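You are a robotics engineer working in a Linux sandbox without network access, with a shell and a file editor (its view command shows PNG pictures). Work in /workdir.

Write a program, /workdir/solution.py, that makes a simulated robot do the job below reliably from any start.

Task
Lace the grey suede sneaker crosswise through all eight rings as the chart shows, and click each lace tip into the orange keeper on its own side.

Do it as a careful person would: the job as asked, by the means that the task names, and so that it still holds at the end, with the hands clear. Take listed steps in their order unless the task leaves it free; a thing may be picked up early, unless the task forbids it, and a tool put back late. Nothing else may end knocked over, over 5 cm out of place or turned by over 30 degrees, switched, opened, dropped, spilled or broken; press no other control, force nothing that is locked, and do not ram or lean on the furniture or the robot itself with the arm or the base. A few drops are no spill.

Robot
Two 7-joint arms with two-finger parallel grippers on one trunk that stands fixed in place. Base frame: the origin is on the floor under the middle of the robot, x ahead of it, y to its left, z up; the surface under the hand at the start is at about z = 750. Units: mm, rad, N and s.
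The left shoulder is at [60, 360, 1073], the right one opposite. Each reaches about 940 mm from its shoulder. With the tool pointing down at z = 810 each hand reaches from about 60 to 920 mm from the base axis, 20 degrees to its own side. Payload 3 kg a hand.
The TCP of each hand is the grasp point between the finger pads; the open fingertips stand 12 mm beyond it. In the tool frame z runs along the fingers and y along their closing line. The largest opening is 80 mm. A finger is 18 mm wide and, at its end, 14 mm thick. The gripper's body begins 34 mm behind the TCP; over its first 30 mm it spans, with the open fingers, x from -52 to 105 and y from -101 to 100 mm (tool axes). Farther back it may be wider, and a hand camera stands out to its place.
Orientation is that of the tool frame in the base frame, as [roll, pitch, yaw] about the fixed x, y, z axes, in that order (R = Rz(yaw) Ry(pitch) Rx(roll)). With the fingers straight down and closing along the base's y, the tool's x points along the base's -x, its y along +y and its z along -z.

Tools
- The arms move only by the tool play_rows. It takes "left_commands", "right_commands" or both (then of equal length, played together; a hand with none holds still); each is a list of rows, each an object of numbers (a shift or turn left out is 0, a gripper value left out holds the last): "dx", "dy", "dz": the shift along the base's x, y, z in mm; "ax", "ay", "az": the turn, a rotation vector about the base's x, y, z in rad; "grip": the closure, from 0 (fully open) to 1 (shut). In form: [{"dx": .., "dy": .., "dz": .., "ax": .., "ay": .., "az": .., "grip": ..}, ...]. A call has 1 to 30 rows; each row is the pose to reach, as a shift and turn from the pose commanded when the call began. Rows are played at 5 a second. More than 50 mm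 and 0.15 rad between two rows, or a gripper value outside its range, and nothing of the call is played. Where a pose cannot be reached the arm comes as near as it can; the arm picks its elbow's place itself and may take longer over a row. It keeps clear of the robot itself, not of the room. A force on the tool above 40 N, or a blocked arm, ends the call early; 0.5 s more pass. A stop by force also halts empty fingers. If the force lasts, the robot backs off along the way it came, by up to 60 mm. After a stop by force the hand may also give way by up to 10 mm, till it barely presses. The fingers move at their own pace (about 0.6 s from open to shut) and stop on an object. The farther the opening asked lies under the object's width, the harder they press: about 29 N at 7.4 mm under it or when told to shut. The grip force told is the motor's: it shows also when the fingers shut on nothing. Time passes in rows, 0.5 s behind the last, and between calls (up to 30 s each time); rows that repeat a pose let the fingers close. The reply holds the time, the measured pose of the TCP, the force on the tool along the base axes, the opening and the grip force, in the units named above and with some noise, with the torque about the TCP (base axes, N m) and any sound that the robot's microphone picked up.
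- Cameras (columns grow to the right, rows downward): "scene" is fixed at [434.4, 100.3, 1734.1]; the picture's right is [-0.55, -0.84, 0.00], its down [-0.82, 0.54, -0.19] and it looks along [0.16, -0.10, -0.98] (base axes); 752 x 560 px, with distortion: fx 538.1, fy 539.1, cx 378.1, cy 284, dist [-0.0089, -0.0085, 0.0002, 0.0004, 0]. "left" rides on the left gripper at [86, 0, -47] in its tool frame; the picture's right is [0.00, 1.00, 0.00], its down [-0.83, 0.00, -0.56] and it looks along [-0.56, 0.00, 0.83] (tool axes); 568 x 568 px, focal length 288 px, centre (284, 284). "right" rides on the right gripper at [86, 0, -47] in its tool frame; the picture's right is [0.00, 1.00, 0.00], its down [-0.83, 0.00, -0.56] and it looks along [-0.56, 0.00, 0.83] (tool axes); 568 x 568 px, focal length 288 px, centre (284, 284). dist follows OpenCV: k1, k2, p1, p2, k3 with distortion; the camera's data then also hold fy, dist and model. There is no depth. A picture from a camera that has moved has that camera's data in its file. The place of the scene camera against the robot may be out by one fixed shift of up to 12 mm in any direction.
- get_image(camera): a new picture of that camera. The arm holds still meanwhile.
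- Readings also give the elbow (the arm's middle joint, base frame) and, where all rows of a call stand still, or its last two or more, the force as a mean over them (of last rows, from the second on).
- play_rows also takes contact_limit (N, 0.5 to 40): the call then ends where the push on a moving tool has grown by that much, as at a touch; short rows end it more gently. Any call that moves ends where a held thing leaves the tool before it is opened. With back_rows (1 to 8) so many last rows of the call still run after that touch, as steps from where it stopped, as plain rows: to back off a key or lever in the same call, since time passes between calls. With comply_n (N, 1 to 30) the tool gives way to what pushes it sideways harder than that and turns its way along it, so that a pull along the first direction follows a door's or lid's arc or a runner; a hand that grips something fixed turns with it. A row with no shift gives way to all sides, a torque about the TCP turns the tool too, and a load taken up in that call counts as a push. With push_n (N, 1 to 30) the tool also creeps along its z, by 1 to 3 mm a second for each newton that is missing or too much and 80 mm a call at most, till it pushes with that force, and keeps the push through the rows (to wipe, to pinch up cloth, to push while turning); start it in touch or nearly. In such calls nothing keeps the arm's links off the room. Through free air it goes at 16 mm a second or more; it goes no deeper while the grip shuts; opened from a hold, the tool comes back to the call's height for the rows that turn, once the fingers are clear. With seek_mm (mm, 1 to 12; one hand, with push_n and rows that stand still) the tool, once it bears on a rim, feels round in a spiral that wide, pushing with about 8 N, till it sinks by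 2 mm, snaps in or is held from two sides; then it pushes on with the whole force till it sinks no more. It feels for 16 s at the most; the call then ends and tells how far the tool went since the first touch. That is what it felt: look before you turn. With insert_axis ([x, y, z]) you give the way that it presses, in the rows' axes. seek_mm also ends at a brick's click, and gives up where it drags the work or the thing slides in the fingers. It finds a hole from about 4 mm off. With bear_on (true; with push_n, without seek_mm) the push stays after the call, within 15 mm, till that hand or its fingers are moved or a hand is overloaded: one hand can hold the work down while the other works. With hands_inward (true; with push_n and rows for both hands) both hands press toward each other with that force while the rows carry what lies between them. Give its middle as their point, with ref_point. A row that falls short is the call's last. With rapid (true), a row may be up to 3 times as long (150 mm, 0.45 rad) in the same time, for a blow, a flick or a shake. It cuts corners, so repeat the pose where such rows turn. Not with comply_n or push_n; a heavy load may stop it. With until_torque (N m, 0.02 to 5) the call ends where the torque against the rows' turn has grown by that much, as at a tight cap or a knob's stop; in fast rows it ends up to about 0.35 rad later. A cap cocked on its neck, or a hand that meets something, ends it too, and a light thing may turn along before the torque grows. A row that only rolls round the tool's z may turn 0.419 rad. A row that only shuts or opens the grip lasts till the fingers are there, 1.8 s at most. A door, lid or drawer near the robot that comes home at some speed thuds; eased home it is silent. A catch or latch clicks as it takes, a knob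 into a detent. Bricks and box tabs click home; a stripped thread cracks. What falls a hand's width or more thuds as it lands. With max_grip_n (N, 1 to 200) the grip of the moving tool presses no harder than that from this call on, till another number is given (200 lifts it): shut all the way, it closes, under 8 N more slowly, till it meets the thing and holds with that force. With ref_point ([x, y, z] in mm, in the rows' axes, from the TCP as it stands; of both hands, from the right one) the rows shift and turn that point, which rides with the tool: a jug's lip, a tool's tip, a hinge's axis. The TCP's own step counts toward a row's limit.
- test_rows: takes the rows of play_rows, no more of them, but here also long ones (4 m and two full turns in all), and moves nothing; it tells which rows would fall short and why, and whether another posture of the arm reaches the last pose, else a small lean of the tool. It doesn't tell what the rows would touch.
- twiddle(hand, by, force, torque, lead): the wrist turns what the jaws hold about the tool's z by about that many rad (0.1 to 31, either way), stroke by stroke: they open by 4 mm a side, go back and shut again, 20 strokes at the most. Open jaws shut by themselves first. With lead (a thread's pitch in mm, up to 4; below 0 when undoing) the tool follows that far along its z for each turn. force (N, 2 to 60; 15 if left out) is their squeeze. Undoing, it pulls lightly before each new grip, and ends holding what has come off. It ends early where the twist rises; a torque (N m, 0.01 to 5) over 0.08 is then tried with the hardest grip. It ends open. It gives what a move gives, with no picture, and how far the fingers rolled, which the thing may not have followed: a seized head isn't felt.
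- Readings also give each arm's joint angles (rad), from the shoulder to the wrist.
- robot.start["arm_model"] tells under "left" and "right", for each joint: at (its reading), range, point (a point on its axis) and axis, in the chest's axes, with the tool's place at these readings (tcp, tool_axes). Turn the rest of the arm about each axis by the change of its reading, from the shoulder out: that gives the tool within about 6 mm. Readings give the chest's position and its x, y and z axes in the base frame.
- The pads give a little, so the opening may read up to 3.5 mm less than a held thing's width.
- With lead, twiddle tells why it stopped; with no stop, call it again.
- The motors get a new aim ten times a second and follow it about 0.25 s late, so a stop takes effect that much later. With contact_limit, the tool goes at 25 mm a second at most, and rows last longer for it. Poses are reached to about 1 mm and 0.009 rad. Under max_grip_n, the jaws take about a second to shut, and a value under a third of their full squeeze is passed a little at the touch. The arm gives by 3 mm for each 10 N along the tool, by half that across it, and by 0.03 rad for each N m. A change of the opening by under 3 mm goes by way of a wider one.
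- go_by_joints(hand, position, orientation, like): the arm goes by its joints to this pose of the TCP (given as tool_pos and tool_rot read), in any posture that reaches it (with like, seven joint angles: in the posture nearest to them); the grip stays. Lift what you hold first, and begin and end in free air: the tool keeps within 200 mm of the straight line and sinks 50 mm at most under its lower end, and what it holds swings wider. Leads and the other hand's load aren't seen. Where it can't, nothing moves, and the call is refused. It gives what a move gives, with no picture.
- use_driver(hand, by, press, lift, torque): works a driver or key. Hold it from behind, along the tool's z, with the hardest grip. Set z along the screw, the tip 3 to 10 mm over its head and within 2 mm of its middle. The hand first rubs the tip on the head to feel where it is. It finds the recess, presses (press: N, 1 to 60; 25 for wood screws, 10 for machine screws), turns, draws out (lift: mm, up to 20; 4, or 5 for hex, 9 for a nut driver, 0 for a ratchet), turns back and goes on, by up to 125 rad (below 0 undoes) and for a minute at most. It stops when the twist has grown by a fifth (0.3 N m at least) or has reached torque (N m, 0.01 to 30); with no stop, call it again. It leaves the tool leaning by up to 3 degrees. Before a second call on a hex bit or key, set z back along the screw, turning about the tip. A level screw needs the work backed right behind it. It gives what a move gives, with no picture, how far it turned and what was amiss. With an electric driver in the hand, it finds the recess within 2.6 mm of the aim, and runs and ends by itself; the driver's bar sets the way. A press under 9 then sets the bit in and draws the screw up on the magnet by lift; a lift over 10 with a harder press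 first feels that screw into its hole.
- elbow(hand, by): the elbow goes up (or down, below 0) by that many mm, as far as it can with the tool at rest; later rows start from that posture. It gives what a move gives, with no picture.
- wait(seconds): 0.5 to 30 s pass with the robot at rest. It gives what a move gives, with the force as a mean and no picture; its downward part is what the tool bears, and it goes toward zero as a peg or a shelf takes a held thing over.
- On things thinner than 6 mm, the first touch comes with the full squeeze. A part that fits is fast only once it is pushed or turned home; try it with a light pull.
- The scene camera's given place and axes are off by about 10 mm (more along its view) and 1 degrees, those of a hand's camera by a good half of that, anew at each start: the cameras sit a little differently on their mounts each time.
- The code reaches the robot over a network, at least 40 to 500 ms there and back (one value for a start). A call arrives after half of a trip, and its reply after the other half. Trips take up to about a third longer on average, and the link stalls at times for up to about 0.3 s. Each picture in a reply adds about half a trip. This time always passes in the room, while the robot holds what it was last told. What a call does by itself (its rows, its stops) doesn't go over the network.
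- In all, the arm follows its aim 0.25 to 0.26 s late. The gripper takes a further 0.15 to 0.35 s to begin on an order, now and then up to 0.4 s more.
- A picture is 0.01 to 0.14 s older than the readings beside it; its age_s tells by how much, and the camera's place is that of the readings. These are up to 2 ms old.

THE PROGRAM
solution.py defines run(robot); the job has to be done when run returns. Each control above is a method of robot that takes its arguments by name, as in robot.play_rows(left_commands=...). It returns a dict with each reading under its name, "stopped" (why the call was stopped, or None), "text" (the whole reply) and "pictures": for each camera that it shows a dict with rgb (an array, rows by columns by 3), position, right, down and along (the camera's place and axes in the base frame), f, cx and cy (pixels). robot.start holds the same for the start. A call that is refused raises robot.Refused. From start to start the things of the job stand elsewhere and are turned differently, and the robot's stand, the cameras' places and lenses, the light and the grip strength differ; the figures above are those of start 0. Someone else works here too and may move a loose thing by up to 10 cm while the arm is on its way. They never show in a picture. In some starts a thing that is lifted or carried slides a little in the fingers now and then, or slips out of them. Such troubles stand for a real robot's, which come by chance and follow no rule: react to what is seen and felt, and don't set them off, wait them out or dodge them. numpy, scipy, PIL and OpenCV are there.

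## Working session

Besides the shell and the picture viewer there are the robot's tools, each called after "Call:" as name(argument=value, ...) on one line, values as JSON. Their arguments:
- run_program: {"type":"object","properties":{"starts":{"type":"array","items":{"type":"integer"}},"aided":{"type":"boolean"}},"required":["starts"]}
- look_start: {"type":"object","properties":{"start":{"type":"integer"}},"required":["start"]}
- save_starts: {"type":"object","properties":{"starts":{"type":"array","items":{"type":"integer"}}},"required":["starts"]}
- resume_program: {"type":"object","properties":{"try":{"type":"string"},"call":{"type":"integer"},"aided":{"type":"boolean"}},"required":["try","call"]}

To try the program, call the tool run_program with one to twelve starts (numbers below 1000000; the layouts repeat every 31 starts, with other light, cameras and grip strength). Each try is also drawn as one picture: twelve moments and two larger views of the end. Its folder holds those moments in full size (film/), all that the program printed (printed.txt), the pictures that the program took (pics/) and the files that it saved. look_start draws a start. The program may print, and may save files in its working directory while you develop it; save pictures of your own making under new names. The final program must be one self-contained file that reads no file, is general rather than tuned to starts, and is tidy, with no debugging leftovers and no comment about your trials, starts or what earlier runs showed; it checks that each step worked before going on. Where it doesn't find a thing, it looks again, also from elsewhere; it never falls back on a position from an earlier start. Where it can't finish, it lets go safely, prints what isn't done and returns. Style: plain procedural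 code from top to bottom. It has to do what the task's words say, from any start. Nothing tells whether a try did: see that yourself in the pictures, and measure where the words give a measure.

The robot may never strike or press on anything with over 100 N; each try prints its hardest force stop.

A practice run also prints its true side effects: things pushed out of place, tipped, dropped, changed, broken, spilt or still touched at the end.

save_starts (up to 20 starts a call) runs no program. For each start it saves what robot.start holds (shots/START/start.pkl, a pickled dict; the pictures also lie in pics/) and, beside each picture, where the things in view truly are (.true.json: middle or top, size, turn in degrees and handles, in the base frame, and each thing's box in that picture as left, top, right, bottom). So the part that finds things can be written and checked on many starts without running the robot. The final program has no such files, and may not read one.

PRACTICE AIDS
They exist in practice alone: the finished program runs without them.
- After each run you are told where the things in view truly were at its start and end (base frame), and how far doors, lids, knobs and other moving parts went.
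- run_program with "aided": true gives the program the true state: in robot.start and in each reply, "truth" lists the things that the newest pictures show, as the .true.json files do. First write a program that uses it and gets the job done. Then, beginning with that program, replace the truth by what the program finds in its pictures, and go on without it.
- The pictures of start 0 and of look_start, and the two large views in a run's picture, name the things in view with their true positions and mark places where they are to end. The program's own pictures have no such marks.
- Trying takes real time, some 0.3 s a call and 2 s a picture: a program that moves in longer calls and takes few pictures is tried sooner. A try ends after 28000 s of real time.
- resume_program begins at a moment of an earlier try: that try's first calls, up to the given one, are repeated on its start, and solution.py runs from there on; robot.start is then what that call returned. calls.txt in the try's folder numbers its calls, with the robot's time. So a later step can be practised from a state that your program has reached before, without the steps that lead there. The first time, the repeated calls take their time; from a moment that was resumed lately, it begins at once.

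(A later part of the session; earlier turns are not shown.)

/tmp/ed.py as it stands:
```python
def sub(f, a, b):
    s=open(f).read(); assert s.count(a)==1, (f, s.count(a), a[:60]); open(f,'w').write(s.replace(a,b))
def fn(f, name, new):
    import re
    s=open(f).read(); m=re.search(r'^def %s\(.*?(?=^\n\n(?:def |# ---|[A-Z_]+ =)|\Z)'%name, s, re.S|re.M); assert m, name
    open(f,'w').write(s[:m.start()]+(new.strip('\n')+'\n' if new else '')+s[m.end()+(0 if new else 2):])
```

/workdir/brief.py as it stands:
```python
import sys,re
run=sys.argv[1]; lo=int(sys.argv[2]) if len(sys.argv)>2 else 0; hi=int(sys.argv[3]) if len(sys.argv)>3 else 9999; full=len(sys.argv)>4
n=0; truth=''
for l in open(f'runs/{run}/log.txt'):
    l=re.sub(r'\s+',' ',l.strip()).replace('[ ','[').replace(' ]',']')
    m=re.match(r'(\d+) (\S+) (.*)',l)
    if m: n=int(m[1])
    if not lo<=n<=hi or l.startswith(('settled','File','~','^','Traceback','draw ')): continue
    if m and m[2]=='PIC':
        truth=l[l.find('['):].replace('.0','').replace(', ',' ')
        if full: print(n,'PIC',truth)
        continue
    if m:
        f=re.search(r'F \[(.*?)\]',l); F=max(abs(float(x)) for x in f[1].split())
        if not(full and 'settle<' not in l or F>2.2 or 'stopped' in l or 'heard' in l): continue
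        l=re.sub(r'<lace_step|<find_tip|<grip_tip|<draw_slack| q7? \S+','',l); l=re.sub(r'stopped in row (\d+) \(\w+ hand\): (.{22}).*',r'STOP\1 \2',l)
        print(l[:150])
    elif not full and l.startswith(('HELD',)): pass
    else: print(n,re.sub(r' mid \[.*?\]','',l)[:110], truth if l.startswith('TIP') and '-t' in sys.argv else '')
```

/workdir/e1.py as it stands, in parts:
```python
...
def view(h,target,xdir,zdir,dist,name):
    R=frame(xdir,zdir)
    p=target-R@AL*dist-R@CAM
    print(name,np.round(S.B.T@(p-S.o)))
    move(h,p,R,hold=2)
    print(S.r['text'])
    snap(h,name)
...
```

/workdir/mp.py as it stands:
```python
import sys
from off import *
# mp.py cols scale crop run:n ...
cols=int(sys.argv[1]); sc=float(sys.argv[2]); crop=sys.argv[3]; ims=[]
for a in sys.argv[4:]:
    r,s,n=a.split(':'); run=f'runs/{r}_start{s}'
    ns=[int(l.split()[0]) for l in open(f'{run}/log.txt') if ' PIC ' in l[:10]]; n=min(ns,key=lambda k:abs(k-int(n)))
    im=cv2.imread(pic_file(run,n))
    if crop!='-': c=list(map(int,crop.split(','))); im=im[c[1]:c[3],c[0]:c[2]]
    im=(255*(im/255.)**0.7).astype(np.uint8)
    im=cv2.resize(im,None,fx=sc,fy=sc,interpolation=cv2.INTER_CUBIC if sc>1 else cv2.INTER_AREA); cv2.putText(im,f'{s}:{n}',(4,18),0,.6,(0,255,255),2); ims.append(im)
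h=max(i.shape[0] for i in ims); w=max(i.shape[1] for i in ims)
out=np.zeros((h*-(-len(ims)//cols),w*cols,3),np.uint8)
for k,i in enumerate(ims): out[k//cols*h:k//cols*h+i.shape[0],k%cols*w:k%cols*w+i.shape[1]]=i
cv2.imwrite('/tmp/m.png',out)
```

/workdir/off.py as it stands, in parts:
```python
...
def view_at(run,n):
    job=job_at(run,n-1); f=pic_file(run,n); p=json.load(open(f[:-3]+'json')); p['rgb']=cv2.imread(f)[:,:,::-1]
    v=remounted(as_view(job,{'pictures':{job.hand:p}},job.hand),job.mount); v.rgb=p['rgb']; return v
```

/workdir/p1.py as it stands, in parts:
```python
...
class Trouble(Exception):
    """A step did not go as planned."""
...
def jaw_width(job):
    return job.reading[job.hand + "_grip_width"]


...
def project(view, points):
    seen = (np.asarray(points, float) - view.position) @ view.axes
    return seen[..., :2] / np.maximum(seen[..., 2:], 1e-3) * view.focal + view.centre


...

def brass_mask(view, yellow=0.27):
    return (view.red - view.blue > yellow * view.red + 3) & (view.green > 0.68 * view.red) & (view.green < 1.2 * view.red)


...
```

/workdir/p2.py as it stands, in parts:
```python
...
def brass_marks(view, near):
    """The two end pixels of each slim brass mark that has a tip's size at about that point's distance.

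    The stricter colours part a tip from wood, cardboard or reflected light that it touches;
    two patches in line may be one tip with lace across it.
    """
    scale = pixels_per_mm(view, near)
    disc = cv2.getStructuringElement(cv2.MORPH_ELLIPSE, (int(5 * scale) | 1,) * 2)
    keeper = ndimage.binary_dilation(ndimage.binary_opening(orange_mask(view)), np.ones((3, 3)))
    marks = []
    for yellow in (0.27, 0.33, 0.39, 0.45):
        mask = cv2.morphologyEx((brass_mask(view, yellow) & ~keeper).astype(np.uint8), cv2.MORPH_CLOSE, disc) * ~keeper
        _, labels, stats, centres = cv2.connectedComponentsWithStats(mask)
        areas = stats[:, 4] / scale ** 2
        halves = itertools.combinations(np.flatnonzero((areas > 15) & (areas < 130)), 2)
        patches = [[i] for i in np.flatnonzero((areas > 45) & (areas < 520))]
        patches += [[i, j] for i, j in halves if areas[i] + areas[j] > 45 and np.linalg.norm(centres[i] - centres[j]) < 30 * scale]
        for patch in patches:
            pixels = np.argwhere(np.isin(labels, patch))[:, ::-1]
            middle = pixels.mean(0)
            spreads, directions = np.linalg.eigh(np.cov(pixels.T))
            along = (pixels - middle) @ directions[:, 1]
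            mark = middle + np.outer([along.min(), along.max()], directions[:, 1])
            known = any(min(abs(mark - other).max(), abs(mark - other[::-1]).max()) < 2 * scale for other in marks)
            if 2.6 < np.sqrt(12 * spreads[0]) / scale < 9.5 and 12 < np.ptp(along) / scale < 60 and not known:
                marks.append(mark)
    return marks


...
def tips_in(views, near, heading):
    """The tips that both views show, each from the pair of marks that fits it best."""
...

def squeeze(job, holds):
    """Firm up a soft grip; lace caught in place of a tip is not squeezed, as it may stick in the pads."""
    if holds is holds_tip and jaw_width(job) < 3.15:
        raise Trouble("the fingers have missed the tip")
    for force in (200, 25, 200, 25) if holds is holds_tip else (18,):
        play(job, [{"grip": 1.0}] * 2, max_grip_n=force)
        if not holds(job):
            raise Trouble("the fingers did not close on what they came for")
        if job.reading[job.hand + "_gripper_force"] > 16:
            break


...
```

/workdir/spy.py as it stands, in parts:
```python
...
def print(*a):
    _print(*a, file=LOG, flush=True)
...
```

View /tmp/m.png

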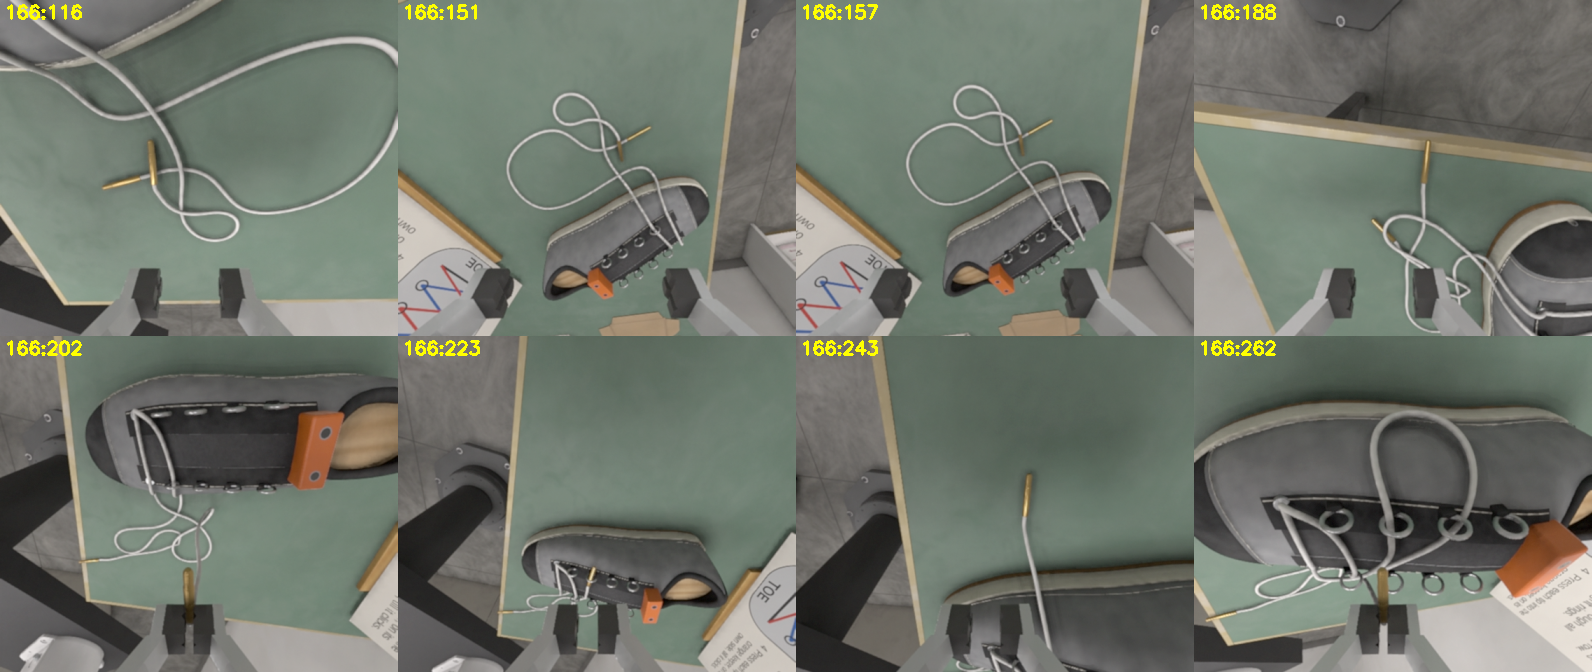

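```bash
cd /workdir && grep -a "TIP" runs/035_start160/log.txt | tail -1; grep -a "TIP" runs/035_start155/log.txt | tail -1; grep -a "TIP" runs/035_start161/log.txt | tail -10 | head -3; python3 mp.py 4 0.7 0,0,568,480 035:160:846 035:160:850 035:160:856 035:155:531 035:155:575 035:161:470 035:161:603 035:161:607
```

```text
   TIP -1 rings 4 nose [-16.7 -52.9  58.2] mid [-18.4 -45.7  74.6] axis [ 10. -40. -91.] len 36.1
   TIP -1 rings 4 nose [-25.  -97.7   5.4] mid [ -33.8 -113.3    4.2] axis [49. 87.  7.] len 37.0
   NOTIP -1
   TIP -1 rings 2 nose [-54.7  57.3   3.2] mid [-72.7  57.3   2.9] axis [100.  -0.   2.] len 38.7
   TIP -1 rings 2 nose [-35.7 363.2   2.9] mid [-32.  345.6   2.8] axis [-20.  98.   1.] len 35.7
```

View /tmp/m.png

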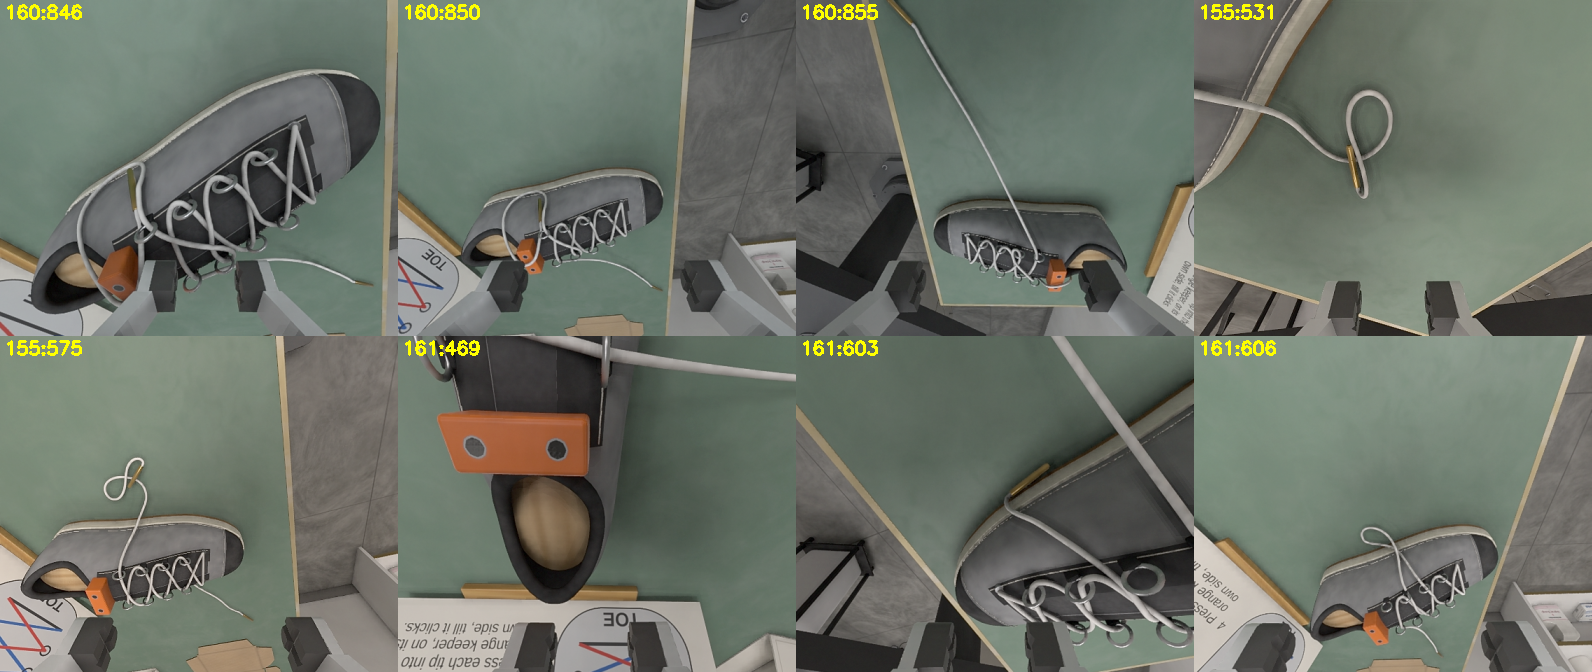

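```bash
cd /workdir && python3 brief.py 035_start155 578 587 f | cut -c1-120;  python3 brief.py 035_start161 436 450 f | cut -c1-120; python3 mp.py 4 0.7 0,0,568,480 035:161:448 035:161:450 035:161:457 035:161:463 035:161:475 035:161:480 035:161:486 035:161:499
```

```text
578 t1159 free_spot<haul_lace<<genexpr> p [-68.8 -159.4 259.2] az 124 F [0.4 -1. 0.4] w 79.7 g 0.1
579 t1160 free_spot<haul_lace<<genexpr> p [-74.6 -170.2 267.9] az 90 F [-0.2 0.3 -0.2] w 79.7 g 0.1
580 PIC [([-234 214 3] 90) ([-34 -116 5] 98)]
581 t1166 pinch<haul_lace<<genexpr> p [-39.8 -133.3 169.4] az -127 F [0. -0.1 -0.8] w 26.2 g 0.0
582 t1168 pinch<haul_lace<<genexpr> p [-37.1 -129.9 46.6] az -120 F [-0. 0.6 0.2] w 26.2 g 0.0
584 t1172 lower_fingers<pinch<haul_lace p [-38.5 -134.7 22.] az -120 F [0.4 -0.2 0.] w 26.2 g 0.1
585 t1175 close_softly<pinch<haul_lace p [-38.4 -134.6 22.2] az -120 F [-0.1 0.6 -0.3] w 0.0 g 14.8
586 t1176 squeeze<pinch<haul_lace p [-38.4 -134.7 22.2] az -120 F [-0.9 -0.3 -0.4] w 0.0 g 14.9
586 Trying again: the fingers did not close on what they came for. 
587 t1178 let_go p [-38.4 -134.6 22.2] az -120 F [0.3 0.4 0.3] w 0.0 g 15.5
436 t797 draw_out p [-42.2 71.8 110.3] az 78 F [-0.1 -0. 0.4] w 3.5 g 28.8
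437 t798 draw_out p [-42.1 71.7 110.3] az 78 F [-0.4 0.7 -0.2] w 11.2 g 0.1
438 t800 draw_out p [-42.1 71.7 110.3] az 78 F [0. -0.2 1.] w 0.0 g 23.0
438 The DROP [-42. 72. 110.] draw_out 
438 Trying again: the tip slipped out of the fingers. 
439 t802 let_go p [-42.1 71.7 110.3] az 78 F [0.7 0. 0.] w 0.0 g 22.8
440 t803 set_opening<release<let_go p [-42.2 71.8 110.3] az 78 F [-0.5 0.4 0.5] w 13.8 g 0.1
441 t804 set_opening<let_go p [-42.1 71.7 110.3] az 78 F [0.5 -0.2 -0.5] w 13.8 g 0.1
442 t805 let_go p [-50. 70.4 138.9] az 78 F [0.5 0.1 0.3] w 13.8 g 0.0
443 t810 view_keeper<measure_shoe p [24.7 -1.5 218.6] az 179 F [-0.5 -0.7 -1.7] w 80.2 g 0.0
444 PIC [([-33 344 3] 90) ([-53 52 49] 17)]
444 shoe [0. 0. 0.] 0.2 
445 t811 set_opening<tips_near p [24.7 -1.3 218.7] az 179 F [-0. 0.4 -0.5] w 29.8 g 0.1
446 t815 tips_near p [-18. 25. 151.1] az 78 F [-0.9 0.7 0.2] w 29.8 g 0.1
447 PIC [([-33 344 3] 90) ([-53 52 49] 17)]
448 t817 tips_near p [-79.6 38.2 146.1] az 78 F [0.4 0.2 -0.6] w 29.8 g 0.0
449 PIC [([-33 344 3] 90) ([-53 52 49] 17)]
450 t819 tips_near p [-78.6 36.3 150.3] az 78 F [0.7 0.2 -0.2] w 29.8 g 0.1
```

View /tmp/m.png

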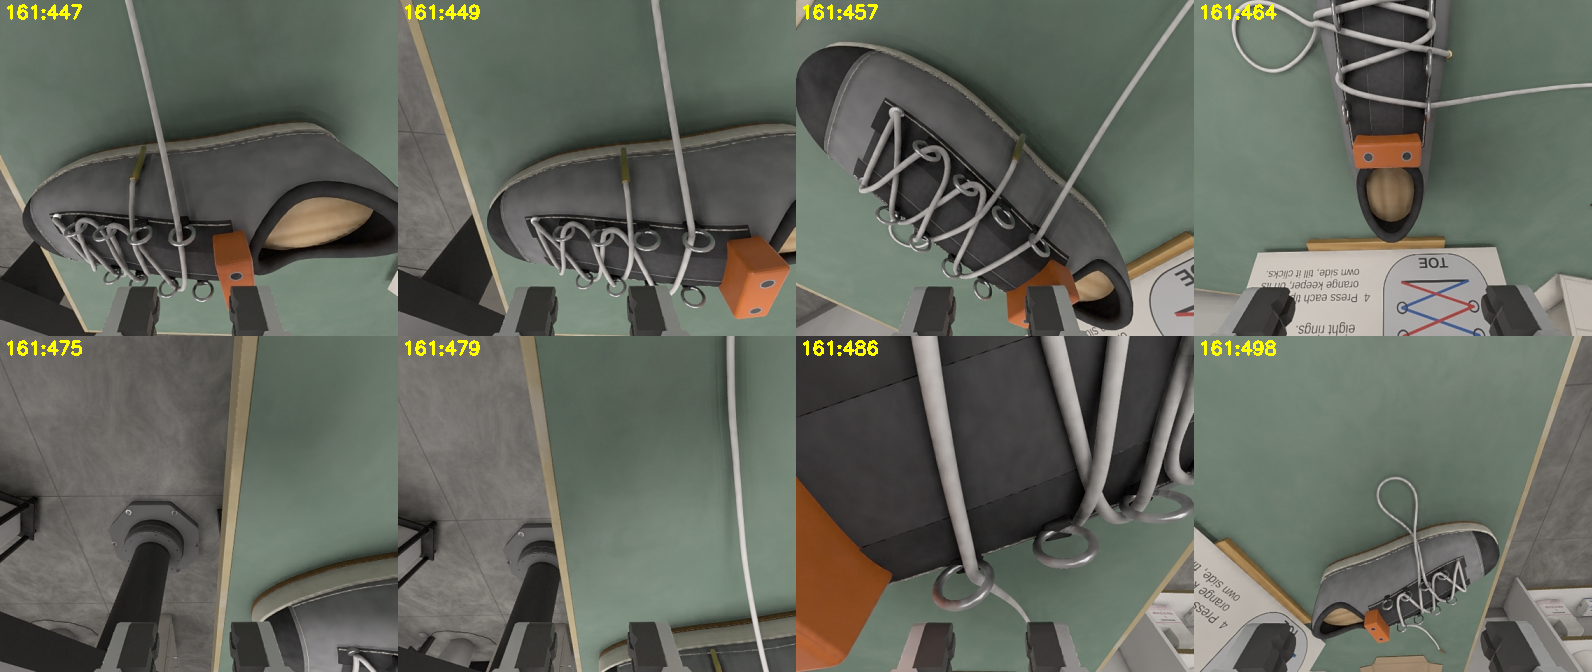

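```bash
cd /workdir && cat > /tmp/d.py <<'E'
import sys; sys.path.insert(0,'/workdir')
from off import *
run='runs/035_start161'
vs=[view_at(run,n) for n in (447,449)]
mid=np.array([-53,52,49.])
for v in vs:
    print(brass_marks(v,np.array([-42,65,103.])))
    for dz in (-12,-6,0,6,12):
        p=project(v,mid+[0,-0.3*dz,dz]).round().astype(int)
        w=v.red[p[1],p[0]-8:p[0]+9]-v.blue[p[1],p[0]-8:p[0]+9]; x=p[0]-8+w.argmax()
        print(p,[ (int(v.red[p[1],k]),int(v.green[p[1],k]),int(v.blue[p[1],k])) for k in (x-2,x,x+2,x+8)])
print(tips_in(vs,np.array([-42,65,103.]),np.array([0,1,0.])))
E
python3 /tmp/d.py; cat /tmp/reg.py | head -40
```

```text
[array([[205.3, 200.7],
       [191.8, 257. ]]), array([[520. , 291.5],
       [431.6, 307.5]]), array([[523.4, 320.3],
       [401.5, 343.6]])]
[203 218] [(41, 41, 22), (39, 38, 18), (38, 37, 19), (52, 51, 48)]
[202 225] [(36, 36, 16), (38, 36, 15), (36, 34, 15), (13, 13, 12)]
[201 233] [(35, 35, 14), (37, 36, 14), (34, 32, 12), (9, 11, 9)]
[200 242] [(40, 39, 17), (41, 40, 15), (39, 38, 14), (10, 11, 7)]
[198 250] [(55, 48, 20), (57, 49, 20), (52, 44, 18), (17, 17, 14)]
[array([[570.3, 325.9],
       [548.3, 364.1]])]
[321 221] [(36, 37, 24), (35, 36, 18), (36, 37, 20), (29, 29, 26)]
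[323 228] [(34, 34, 15), (33, 33, 12), (32, 33, 15), (27, 28, 27)]
[325 237] [(35, 35, 12), (36, 35, 13), (35, 34, 13), (25, 26, 24)]
[327 245] [(41, 38, 14), (42, 39, 14), (41, 39, 17), (21, 22, 22)]
[329 254] [(45, 42, 16), (46, 44, 16), (45, 42, 16), (22, 23, 22)]
[]
# tip detection on every saved pair of tips_near pictures, against the truth
import sys,re; sys.path.insert(0,'/workdir')
import off
from off import *
from multiprocessing import Pool
off.WB=int(sys.argv[1])
def do(run):
    L=[l for l in open(run+'/log.txt') if ' PIC ' in l[:10]]; out=[]; i=0
    while i<len(L)-1:
        if 'PIC tips_near' in L[i] and 'PIC tips_near' in L[i+1]:
            a,b=int(L[i].split()[0]),int(L[i+1].split()[0]); tr=[np.array(c[0]) for c in ast.literal_eval(L[i+1][L[i+1].index('['):])]; i+=2
            vs=[view_at(run,a),view_at(run,b)]; job=job_at(run,b-1)
            c=(vs[0].position+vs[1].position)/2; c=c+vs[0].axes[:,2]*[1,1,0]*110
            e=min(job.ends.values(),key=lambda e:np.linalg.norm((e.tip.middle-c)[:2]))
            want=[t for t in tr if np.linalg.norm((t-c)[:2])<60 and t[2]>-5 and not(t[2]>125)]
            if not want and 'search_tip' not in L[i-1]: continue
            near=want[0] if want else e.tip.middle
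            tips=tips_in(vs,near,e.tip.axis)
            false=[t for t in tips if min([np.linalg.norm(t.middle-q) for q in tr]+[99])>12]
            err=min([np.linalg.norm(t.middle-near) for t in tips]+[99]) if want else 0
            out.append((run[5:],b,err,len(false)))
        else: i+=1
    return out
if __name__=='__main__':
    R=sum(Pool().map(do,sorted(glob.glob('runs/031_*')+glob.glob('runs/022_*'))),[])
    e=np.array([r[2] for r in R]); print(len(R),'median',np.median(e[e>0]),'>2.5:',(e>2.5).sum(),'>12:',(e>12).sum(),'false',sum(r[3]>0 for r in R))
    print(' '.join(f'{r[0][:3]}:{r[0][9:]}:{r[1]}={r[2]:.0f}'+'f'*r[3] for r in R if r[2]>3.5 or r[3]))
```

```bash
cd /workdir && cat >> /tmp/d.py <<'E'
ims=[]
for v in vs:
    p=project(v,mid).astype(int); c=(slice(p[1]-50,p[1]+50),slice(p[0]-70,p[0]+70))
    row=[(255*(v.rgb[c][:,:,::-1]/255.)**0.6).astype(np.uint8)]+[np.repeat(brass_mask(v,y)[c][...,None],3,2).astype(np.uint8)*255 for y in (0.27,0.33,0.39,0.45)]
    ims.append(np.hstack(row))
cv2.imwrite('/tmp/m.png',cv2.resize(np.vstack(ims),None,fx=2.2,fy=2.2,interpolation=0))
E
python3 /tmp/d.py >/dev/null
```

```text
(no output)
```

View /tmp/m.png

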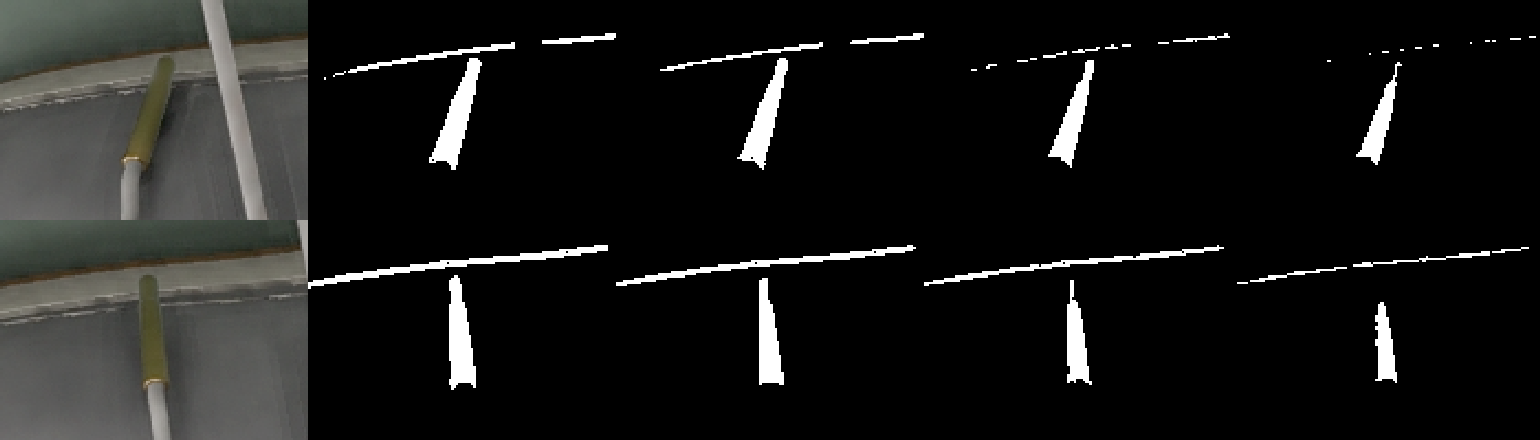

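```bash
cd /workdir && nproc && sed -i "s/glob.glob('runs\/031_\*')+glob.glob('runs\/022_\*')/glob.glob('runs\/031_*')+glob.glob('runs\/035_*')/" /tmp/reg.py && time python3 /tmp/reg.py 1 && python3 - <<'E'
import sys; sys.path.insert(0,'/tmp')
from ed import *
sub('p2.py','''    The stricter colours part a tip from wood, cardboard or reflected light that it touches;
    two patches in line may be one tip with lace across it.
''','''    The stricter colours part a tip from wood, cardboard or reflected light that it touches, and leaving
    out thin lines parts it from the sole's brown edge; two patches in line may be one tip with lace across it.
''')
sub('p2.py','''    for yellow in (0.27, 0.33, 0.39, 0.45):
        mask = cv2.morphologyEx((brass_mask(view, yellow) & ~keeper).astype(np.uint8), cv2.MORPH_CLOSE, disc) * ~keeper
''','''    for yellow, thinnest in ((0.27, 1), (0.33, 1), (0.39, 1), (0.45, 1), (0.3, 4)):
        brass = ndimage.binary_opening(brass_mask(view, yellow) & ~keeper, np.ones((thinnest, thinnest)))
        mask = cv2.morphologyEx(brass.astype(np.uint8), cv2.MORPH_CLOSE, disc) * ~keeper
''')
E
time python3 /tmp/reg.py 1
```

```text
2
1305 median 1.6805738108174066 >2.5: 201 >12: 91 false 24
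031:33:309=1f 031:33:313=1f 031:33:484=2f 031:36:319=4 031:36:438=99 031:36:442=1ff 031:36:446=2ff 031:36:522=99 031:36:526=99 031:37:620=1f 031:39:444=99 031:39:651=99 031:41:582=2f 031:46:416=75f 031:49:509=68f 031:49:513=99 031:50:403=99 031:50:407=1f 031:50:524=51 031:51:75=4 031:51:125=99 031:51:538=2f 035:155:72=4 035:155:237=99 035:155:241=11 035:155:320=1f 035:155:374=99 035:156:306=99 035:156:310=99 035:156:314=7 035:156:318=99 035:156:322=99 035:156:326=99 035:156:331=99 035:156:355=9 035:156:491=2f 035:156:661=99 035:156:721=99 035:156:725=8 035:157:105=83 035:157:109=84 035:157:113=84 035:157:117=83 035:157:130=83 035:157:145=83 035:157:158=83 035:157:179=83 035:157:207=83 035:157:335=2f 035:157:359=2f 035:157:415=1f 035:157:649=99 035:157:653=7 035:157:661=99 035:157:665=99 035:157:669=4 035:157:673=4 035:157:707=2f 035:158:231=99 035:158:235=99 035:158:239=99 035:158:243=99 035:158:291=99 035:158:295=99 035:158:299=99 035:158:303=99 035:158:421=99 035:158:486=99 035:158:512=1f 035:158:527=1f 035:159:200=4 035:159:391=7 035:159:395=8 035:159:399=99 035:160:385=2ff 035:160:468=99 035:160:472=99 035:160:476=99 035:160:480=99 035:160:490=99 035:160:507=99 035:160:543=99 035:160:547=99 035:160:551=99 035:160:555=6 035:160:563=5 035:160:571=6 035:160:579=7 035:160:796=99 035:160:804=99 035:160:881=99 035:160:889=99 035:160:914=99 035:160:966=99 035:160:974=99 035:160:1053=99 035:160:1061=99 035:160:1086=99 035:160:1138=99 035:160:1146=99 035:160:1171=99 035:160:1223=99 035:160:1231=99 035:160:1308=99 035:160:1316=99 035:160:1342=99 035:161:186=99 035:161:449=99 035:161:453=6 035:161:457=7 035:161:484=99 035:161:488=99 035:161:492=99 035:161:496=99 035:161:575=99 035:161:595=99 035:161:599=99 035:161:628=99 035:161:632=99 035:161:636=99 035:161:641=99 035:161:683=99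 035:161:706=1ff 035:161:871=1f 035:162:340=0f 035:163:323=99 035:164:385=4 035:164:389=4 035:165:26=2f 035:165:776=99 035:165:780=99 035:165:942=99 035:166:72=4 035:166:80=4 035:166:84=4 035:166:184=81 035:166:571=99 035:166:752=7
1305 median 1.674939372498185 >2.5: 196 >12: 85 false 81
031:33:183=2f 031:33:309=1f 031:33:313=1f 031:33:484=2f 031:35:74=2f 031:35:126=2f 031:36:270=2f 031:36:319=4 031:36:438=99 031:36:442=1ff 031:36:446=2ff 031:36:522=99 031:36:526=99 031:37:187=3f 031:37:195=2ff 031:37:210=1ff 031:37:374=1f 031:37:620=1f 031:37:667=1f 031:39:75=0f 031:39:79=1f 031:39:136=1ff 031:39:341=1f 031:39:444=99 031:39:564=1f 031:39:651=99 031:41:72=2f 031:41:307=1f 031:41:582=2f 031:42:78=1f 031:42:136=1f 031:42:190=2f 031:42:194=1f 031:42:244=3f 031:42:539=1f 031:46:129=2f 031:46:306=2ff 031:46:416=74ff 031:46:424=2ff 031:49:232=2f 031:49:302=2f 031:49:509=68f 031:49:513=99 031:49:684=2f 031:50:403=68ff 031:50:407=1f 031:50:524=51 031:51:75=4 031:51:125=95f 031:51:129=2f 031:51:187=2ff 031:51:244=2f 031:51:431=2f 031:51:538=2f 031:51:584=2ff 031:54:317=1f 031:54:543=2f 035:155:72=4 035:155:237=99 035:155:241=11 035:155:320=1f 035:155:374=99 035:156:306=99 035:156:310=99 035:156:314=7 035:156:318=99 035:156:322=99 035:156:326=99 035:156:331=99 035:156:355=9 035:156:491=2f 035:156:661=99 035:156:721=99 035:156:725=8 035:157:76=2ff 035:157:105=4 035:157:109=2f 035:157:113=84 035:157:130=83 035:157:134=0f 035:157:145=83 035:157:158=83 035:157:179=83 035:157:183=0f 035:157:207=83 035:157:335=2f 035:157:359=2f 035:157:415=1f 035:157:497=3f 035:157:649=99 035:157:653=7 035:157:661=99 035:157:665=99 035:157:669=4 035:157:673=4 035:157:707=2f 035:158:231=99 035:158:235=99 035:158:239=99 035:158:243=99 035:158:291=99 035:158:295=99 035:158:299=99 035:158:303=99 035:158:421=99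 035:158:486=99 035:158:512=1f 035:158:527=1f 035:158:669=1f 035:158:695=1f 035:159:200=4 035:159:257=1f 035:159:391=7 035:159:395=8 035:159:399=99 035:160:135=2ff 035:160:327=2f 035:160:385=2ff 035:160:434=1f 035:160:438=1f 035:160:468=99 035:160:472=99 035:160:476=99 035:160:480=99 035:160:490=99 035:160:543=99 035:160:547=99 035:160:551=99 035:160:555=6 035:160:563=5 035:160:571=6 035:160:579=7 035:160:796=99 035:160:804=99 035:160:881=99 035:160:889=99 035:160:914=99 035:160:966=99 035:160:974=99 035:160:1053=99 035:160:1061=99 035:160:1086=99 035:160:1138=99 035:160:1146=99 035:160:1171=99 035:160:1223=99 035:160:1231=99 035:160:1308=99 035:160:1316=99 035:160:1342=99 035:161:186=99 035:161:194=1f 035:161:457=7 035:161:484=99 035:161:488=99 035:161:492=99 035:161:496=99 035:161:575=99 035:161:595=99 035:161:599=99 035:161:628=99 035:161:632=99 035:161:641=99 035:161:683=99 035:161:706=1ff 035:161:871=1f 035:162:135=2f 035:162:340=0f 035:162:450=1f 035:163:138=1ff 035:163:323=99 035:164:385=4 035:164:389=4 035:165:26=2f 035:165:75=3f 035:165:382=3f 035:165:776=99 035:165:780=99 035:165:942=99 035:166:72=4 035:166:76=1f 035:166:80=4 035:166:84=4 035:166:184=81 035:166:239=2f 035:166:571=99 035:166:752=7
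real	1m33.143s
user	2m39.347s
sys	0m4.277s

real	2m15.243s
user	3m49.180s
sys	0m4.225s
```

```bash
cd /workdir && cp old/p2_034.py p2.py && python3 - <<'E'
import sys; sys.path.insert(0,'/tmp')
from ed import *
sub('p2.py','''def squeeze(job, holds):
''','''def squeeze(job, holds):
    """Firm up a soft grip; lace caught in place of a tip is not squeezed, as it may stick in the pads."""
    if holds is holds_tip and jaw_width(job) < 3.15:
        raise Trouble("the fingers have missed the tip")
''')
sub('p2.py','''    The stricter colours part a tip from wood, cardboard or reflected light that it touches;
    two patches in line may be one tip with lace across it.
''','''    The stricter colours part a tip from wood, cardboard or reflected light that it touches, and a hanging
    tip, olive as it mirrors the table, from the sole's brown edge; two patches in line may be one tip with lace across it.
''')
sub('p2.py','''    for yellow in (0.27, 0.33, 0.39, 0.45):
        mask = cv2.morphologyEx((brass_mask(view, yellow) & ~keeper).astype(np.uint8), cv2.MORPH_CLOSE, disc) * ~keeper
''','''    for yellow, green in ((0.27, 0.68), (0.33, 0.68), (0.39, 0.68), (0.45, 0.68), (0.3, 0.88)):
        mask = cv2.morphologyEx((brass_mask(view, yellow, green) & ~keeper).astype(np.uint8), cv2.MORPH_CLOSE, disc) * ~keeper
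''')
sub('p1.py','''def brass_mask(view, yellow=0.27):
    return (view.red - view.blue > yellow * view.red + 3) & (view.green > 0.68 * view.red) &''','''def brass_mask(view, yellow=0.27, green=0.68):
    return (view.red - view.blue > yellow * view.red + 3) & (view.green > green * view.red) &''')
E
cat > /tmp/reg2.py <<'E'
import sys,pickle; sys.path.insert(0,'/tmp'); name=sys.argv[1]; sys.argv[1]='1'
import reg
from reg import *
if __name__=='__main__':
    R=sum(Pool().map(do,sorted(glob.glob('runs/031_*')+glob.glob('runs/035_*'))),[])
    e=np.array([r[2] for r in R]); print(len(R),'median',np.median(e[e>0]),'>2.5:',(e>2.5).sum(),'>12:',(e>12).sum(),'false',sum(r[3]>0 for r in R))
    pickle.dump(R,open(f'/tmp/reg_{name}.pkl','wb'))
    print(' '.join(f'{r[0][:3]}:{r[0][9:]}:{r[1]}' for r in R if r[3]))
    print(' '.join(f'{r[0][9:]}:{r[1]}={r[2]:.0f}' for r in R if r[2]>3.5 and r[0][9:] in ('157','160','161')))
E
python3 /tmp/reg2.py olive; python3 mp.py 4 0.7 0,0,568,480 035:157:105 035:160:468 035:160:555 035:156:306 035:158:231 035:158:291 035:160:796 035:156:661
```

```text
1305 median 1.6805738108174066 >2.5: 200 >12: 91 false 38
031:33:309 031:33:313 031:33:484 031:36:442 031:36:446 031:36:538 031:36:752 031:37:323 031:37:620 031:39:79 031:41:183 031:41:582 031:46:416 031:49:509 031:49:517 031:50:407 031:51:538 031:54:76 035:155:76 035:155:320 035:156:74 035:156:491 035:157:113 035:157:335 035:157:359 035:157:415 035:157:707 035:158:160 035:158:512 035:158:527 035:160:385 035:161:706 035:161:871 035:162:79 035:162:340 035:165:26 035:166:112 035:166:654
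157:105=83 157:109=84 157:113=84 157:117=83 157:130=83 157:145=83 157:158=83 157:179=83 157:207=83 157:649=99 157:653=7 157:661=99 157:665=99 157:669=4 157:673=4 160:468=99 160:472=99 160:476=99 160:480=99 160:490=99 160:507=99 160:543=99 160:547=99 160:551=99 160:555=6 160:563=5 160:571=6 160:579=7 160:796=99 160:804=99 160:881=99 160:889=99 160:914=99 160:966=99 160:974=99 160:1053=99 160:1061=99 160:1086=99 160:1138=99 160:1146=99 160:1171=99 160:1223=99 160:1231=99 160:1308=99 160:1316=99 160:1342=99 161:186=99 161:449=99 161:457=7 161:484=99 161:488=99 161:492=99 161:496=99 161:575=99 161:595=99 161:599=99 161:628=99 161:632=99 161:636=99 161:641=99 161:683=99
```

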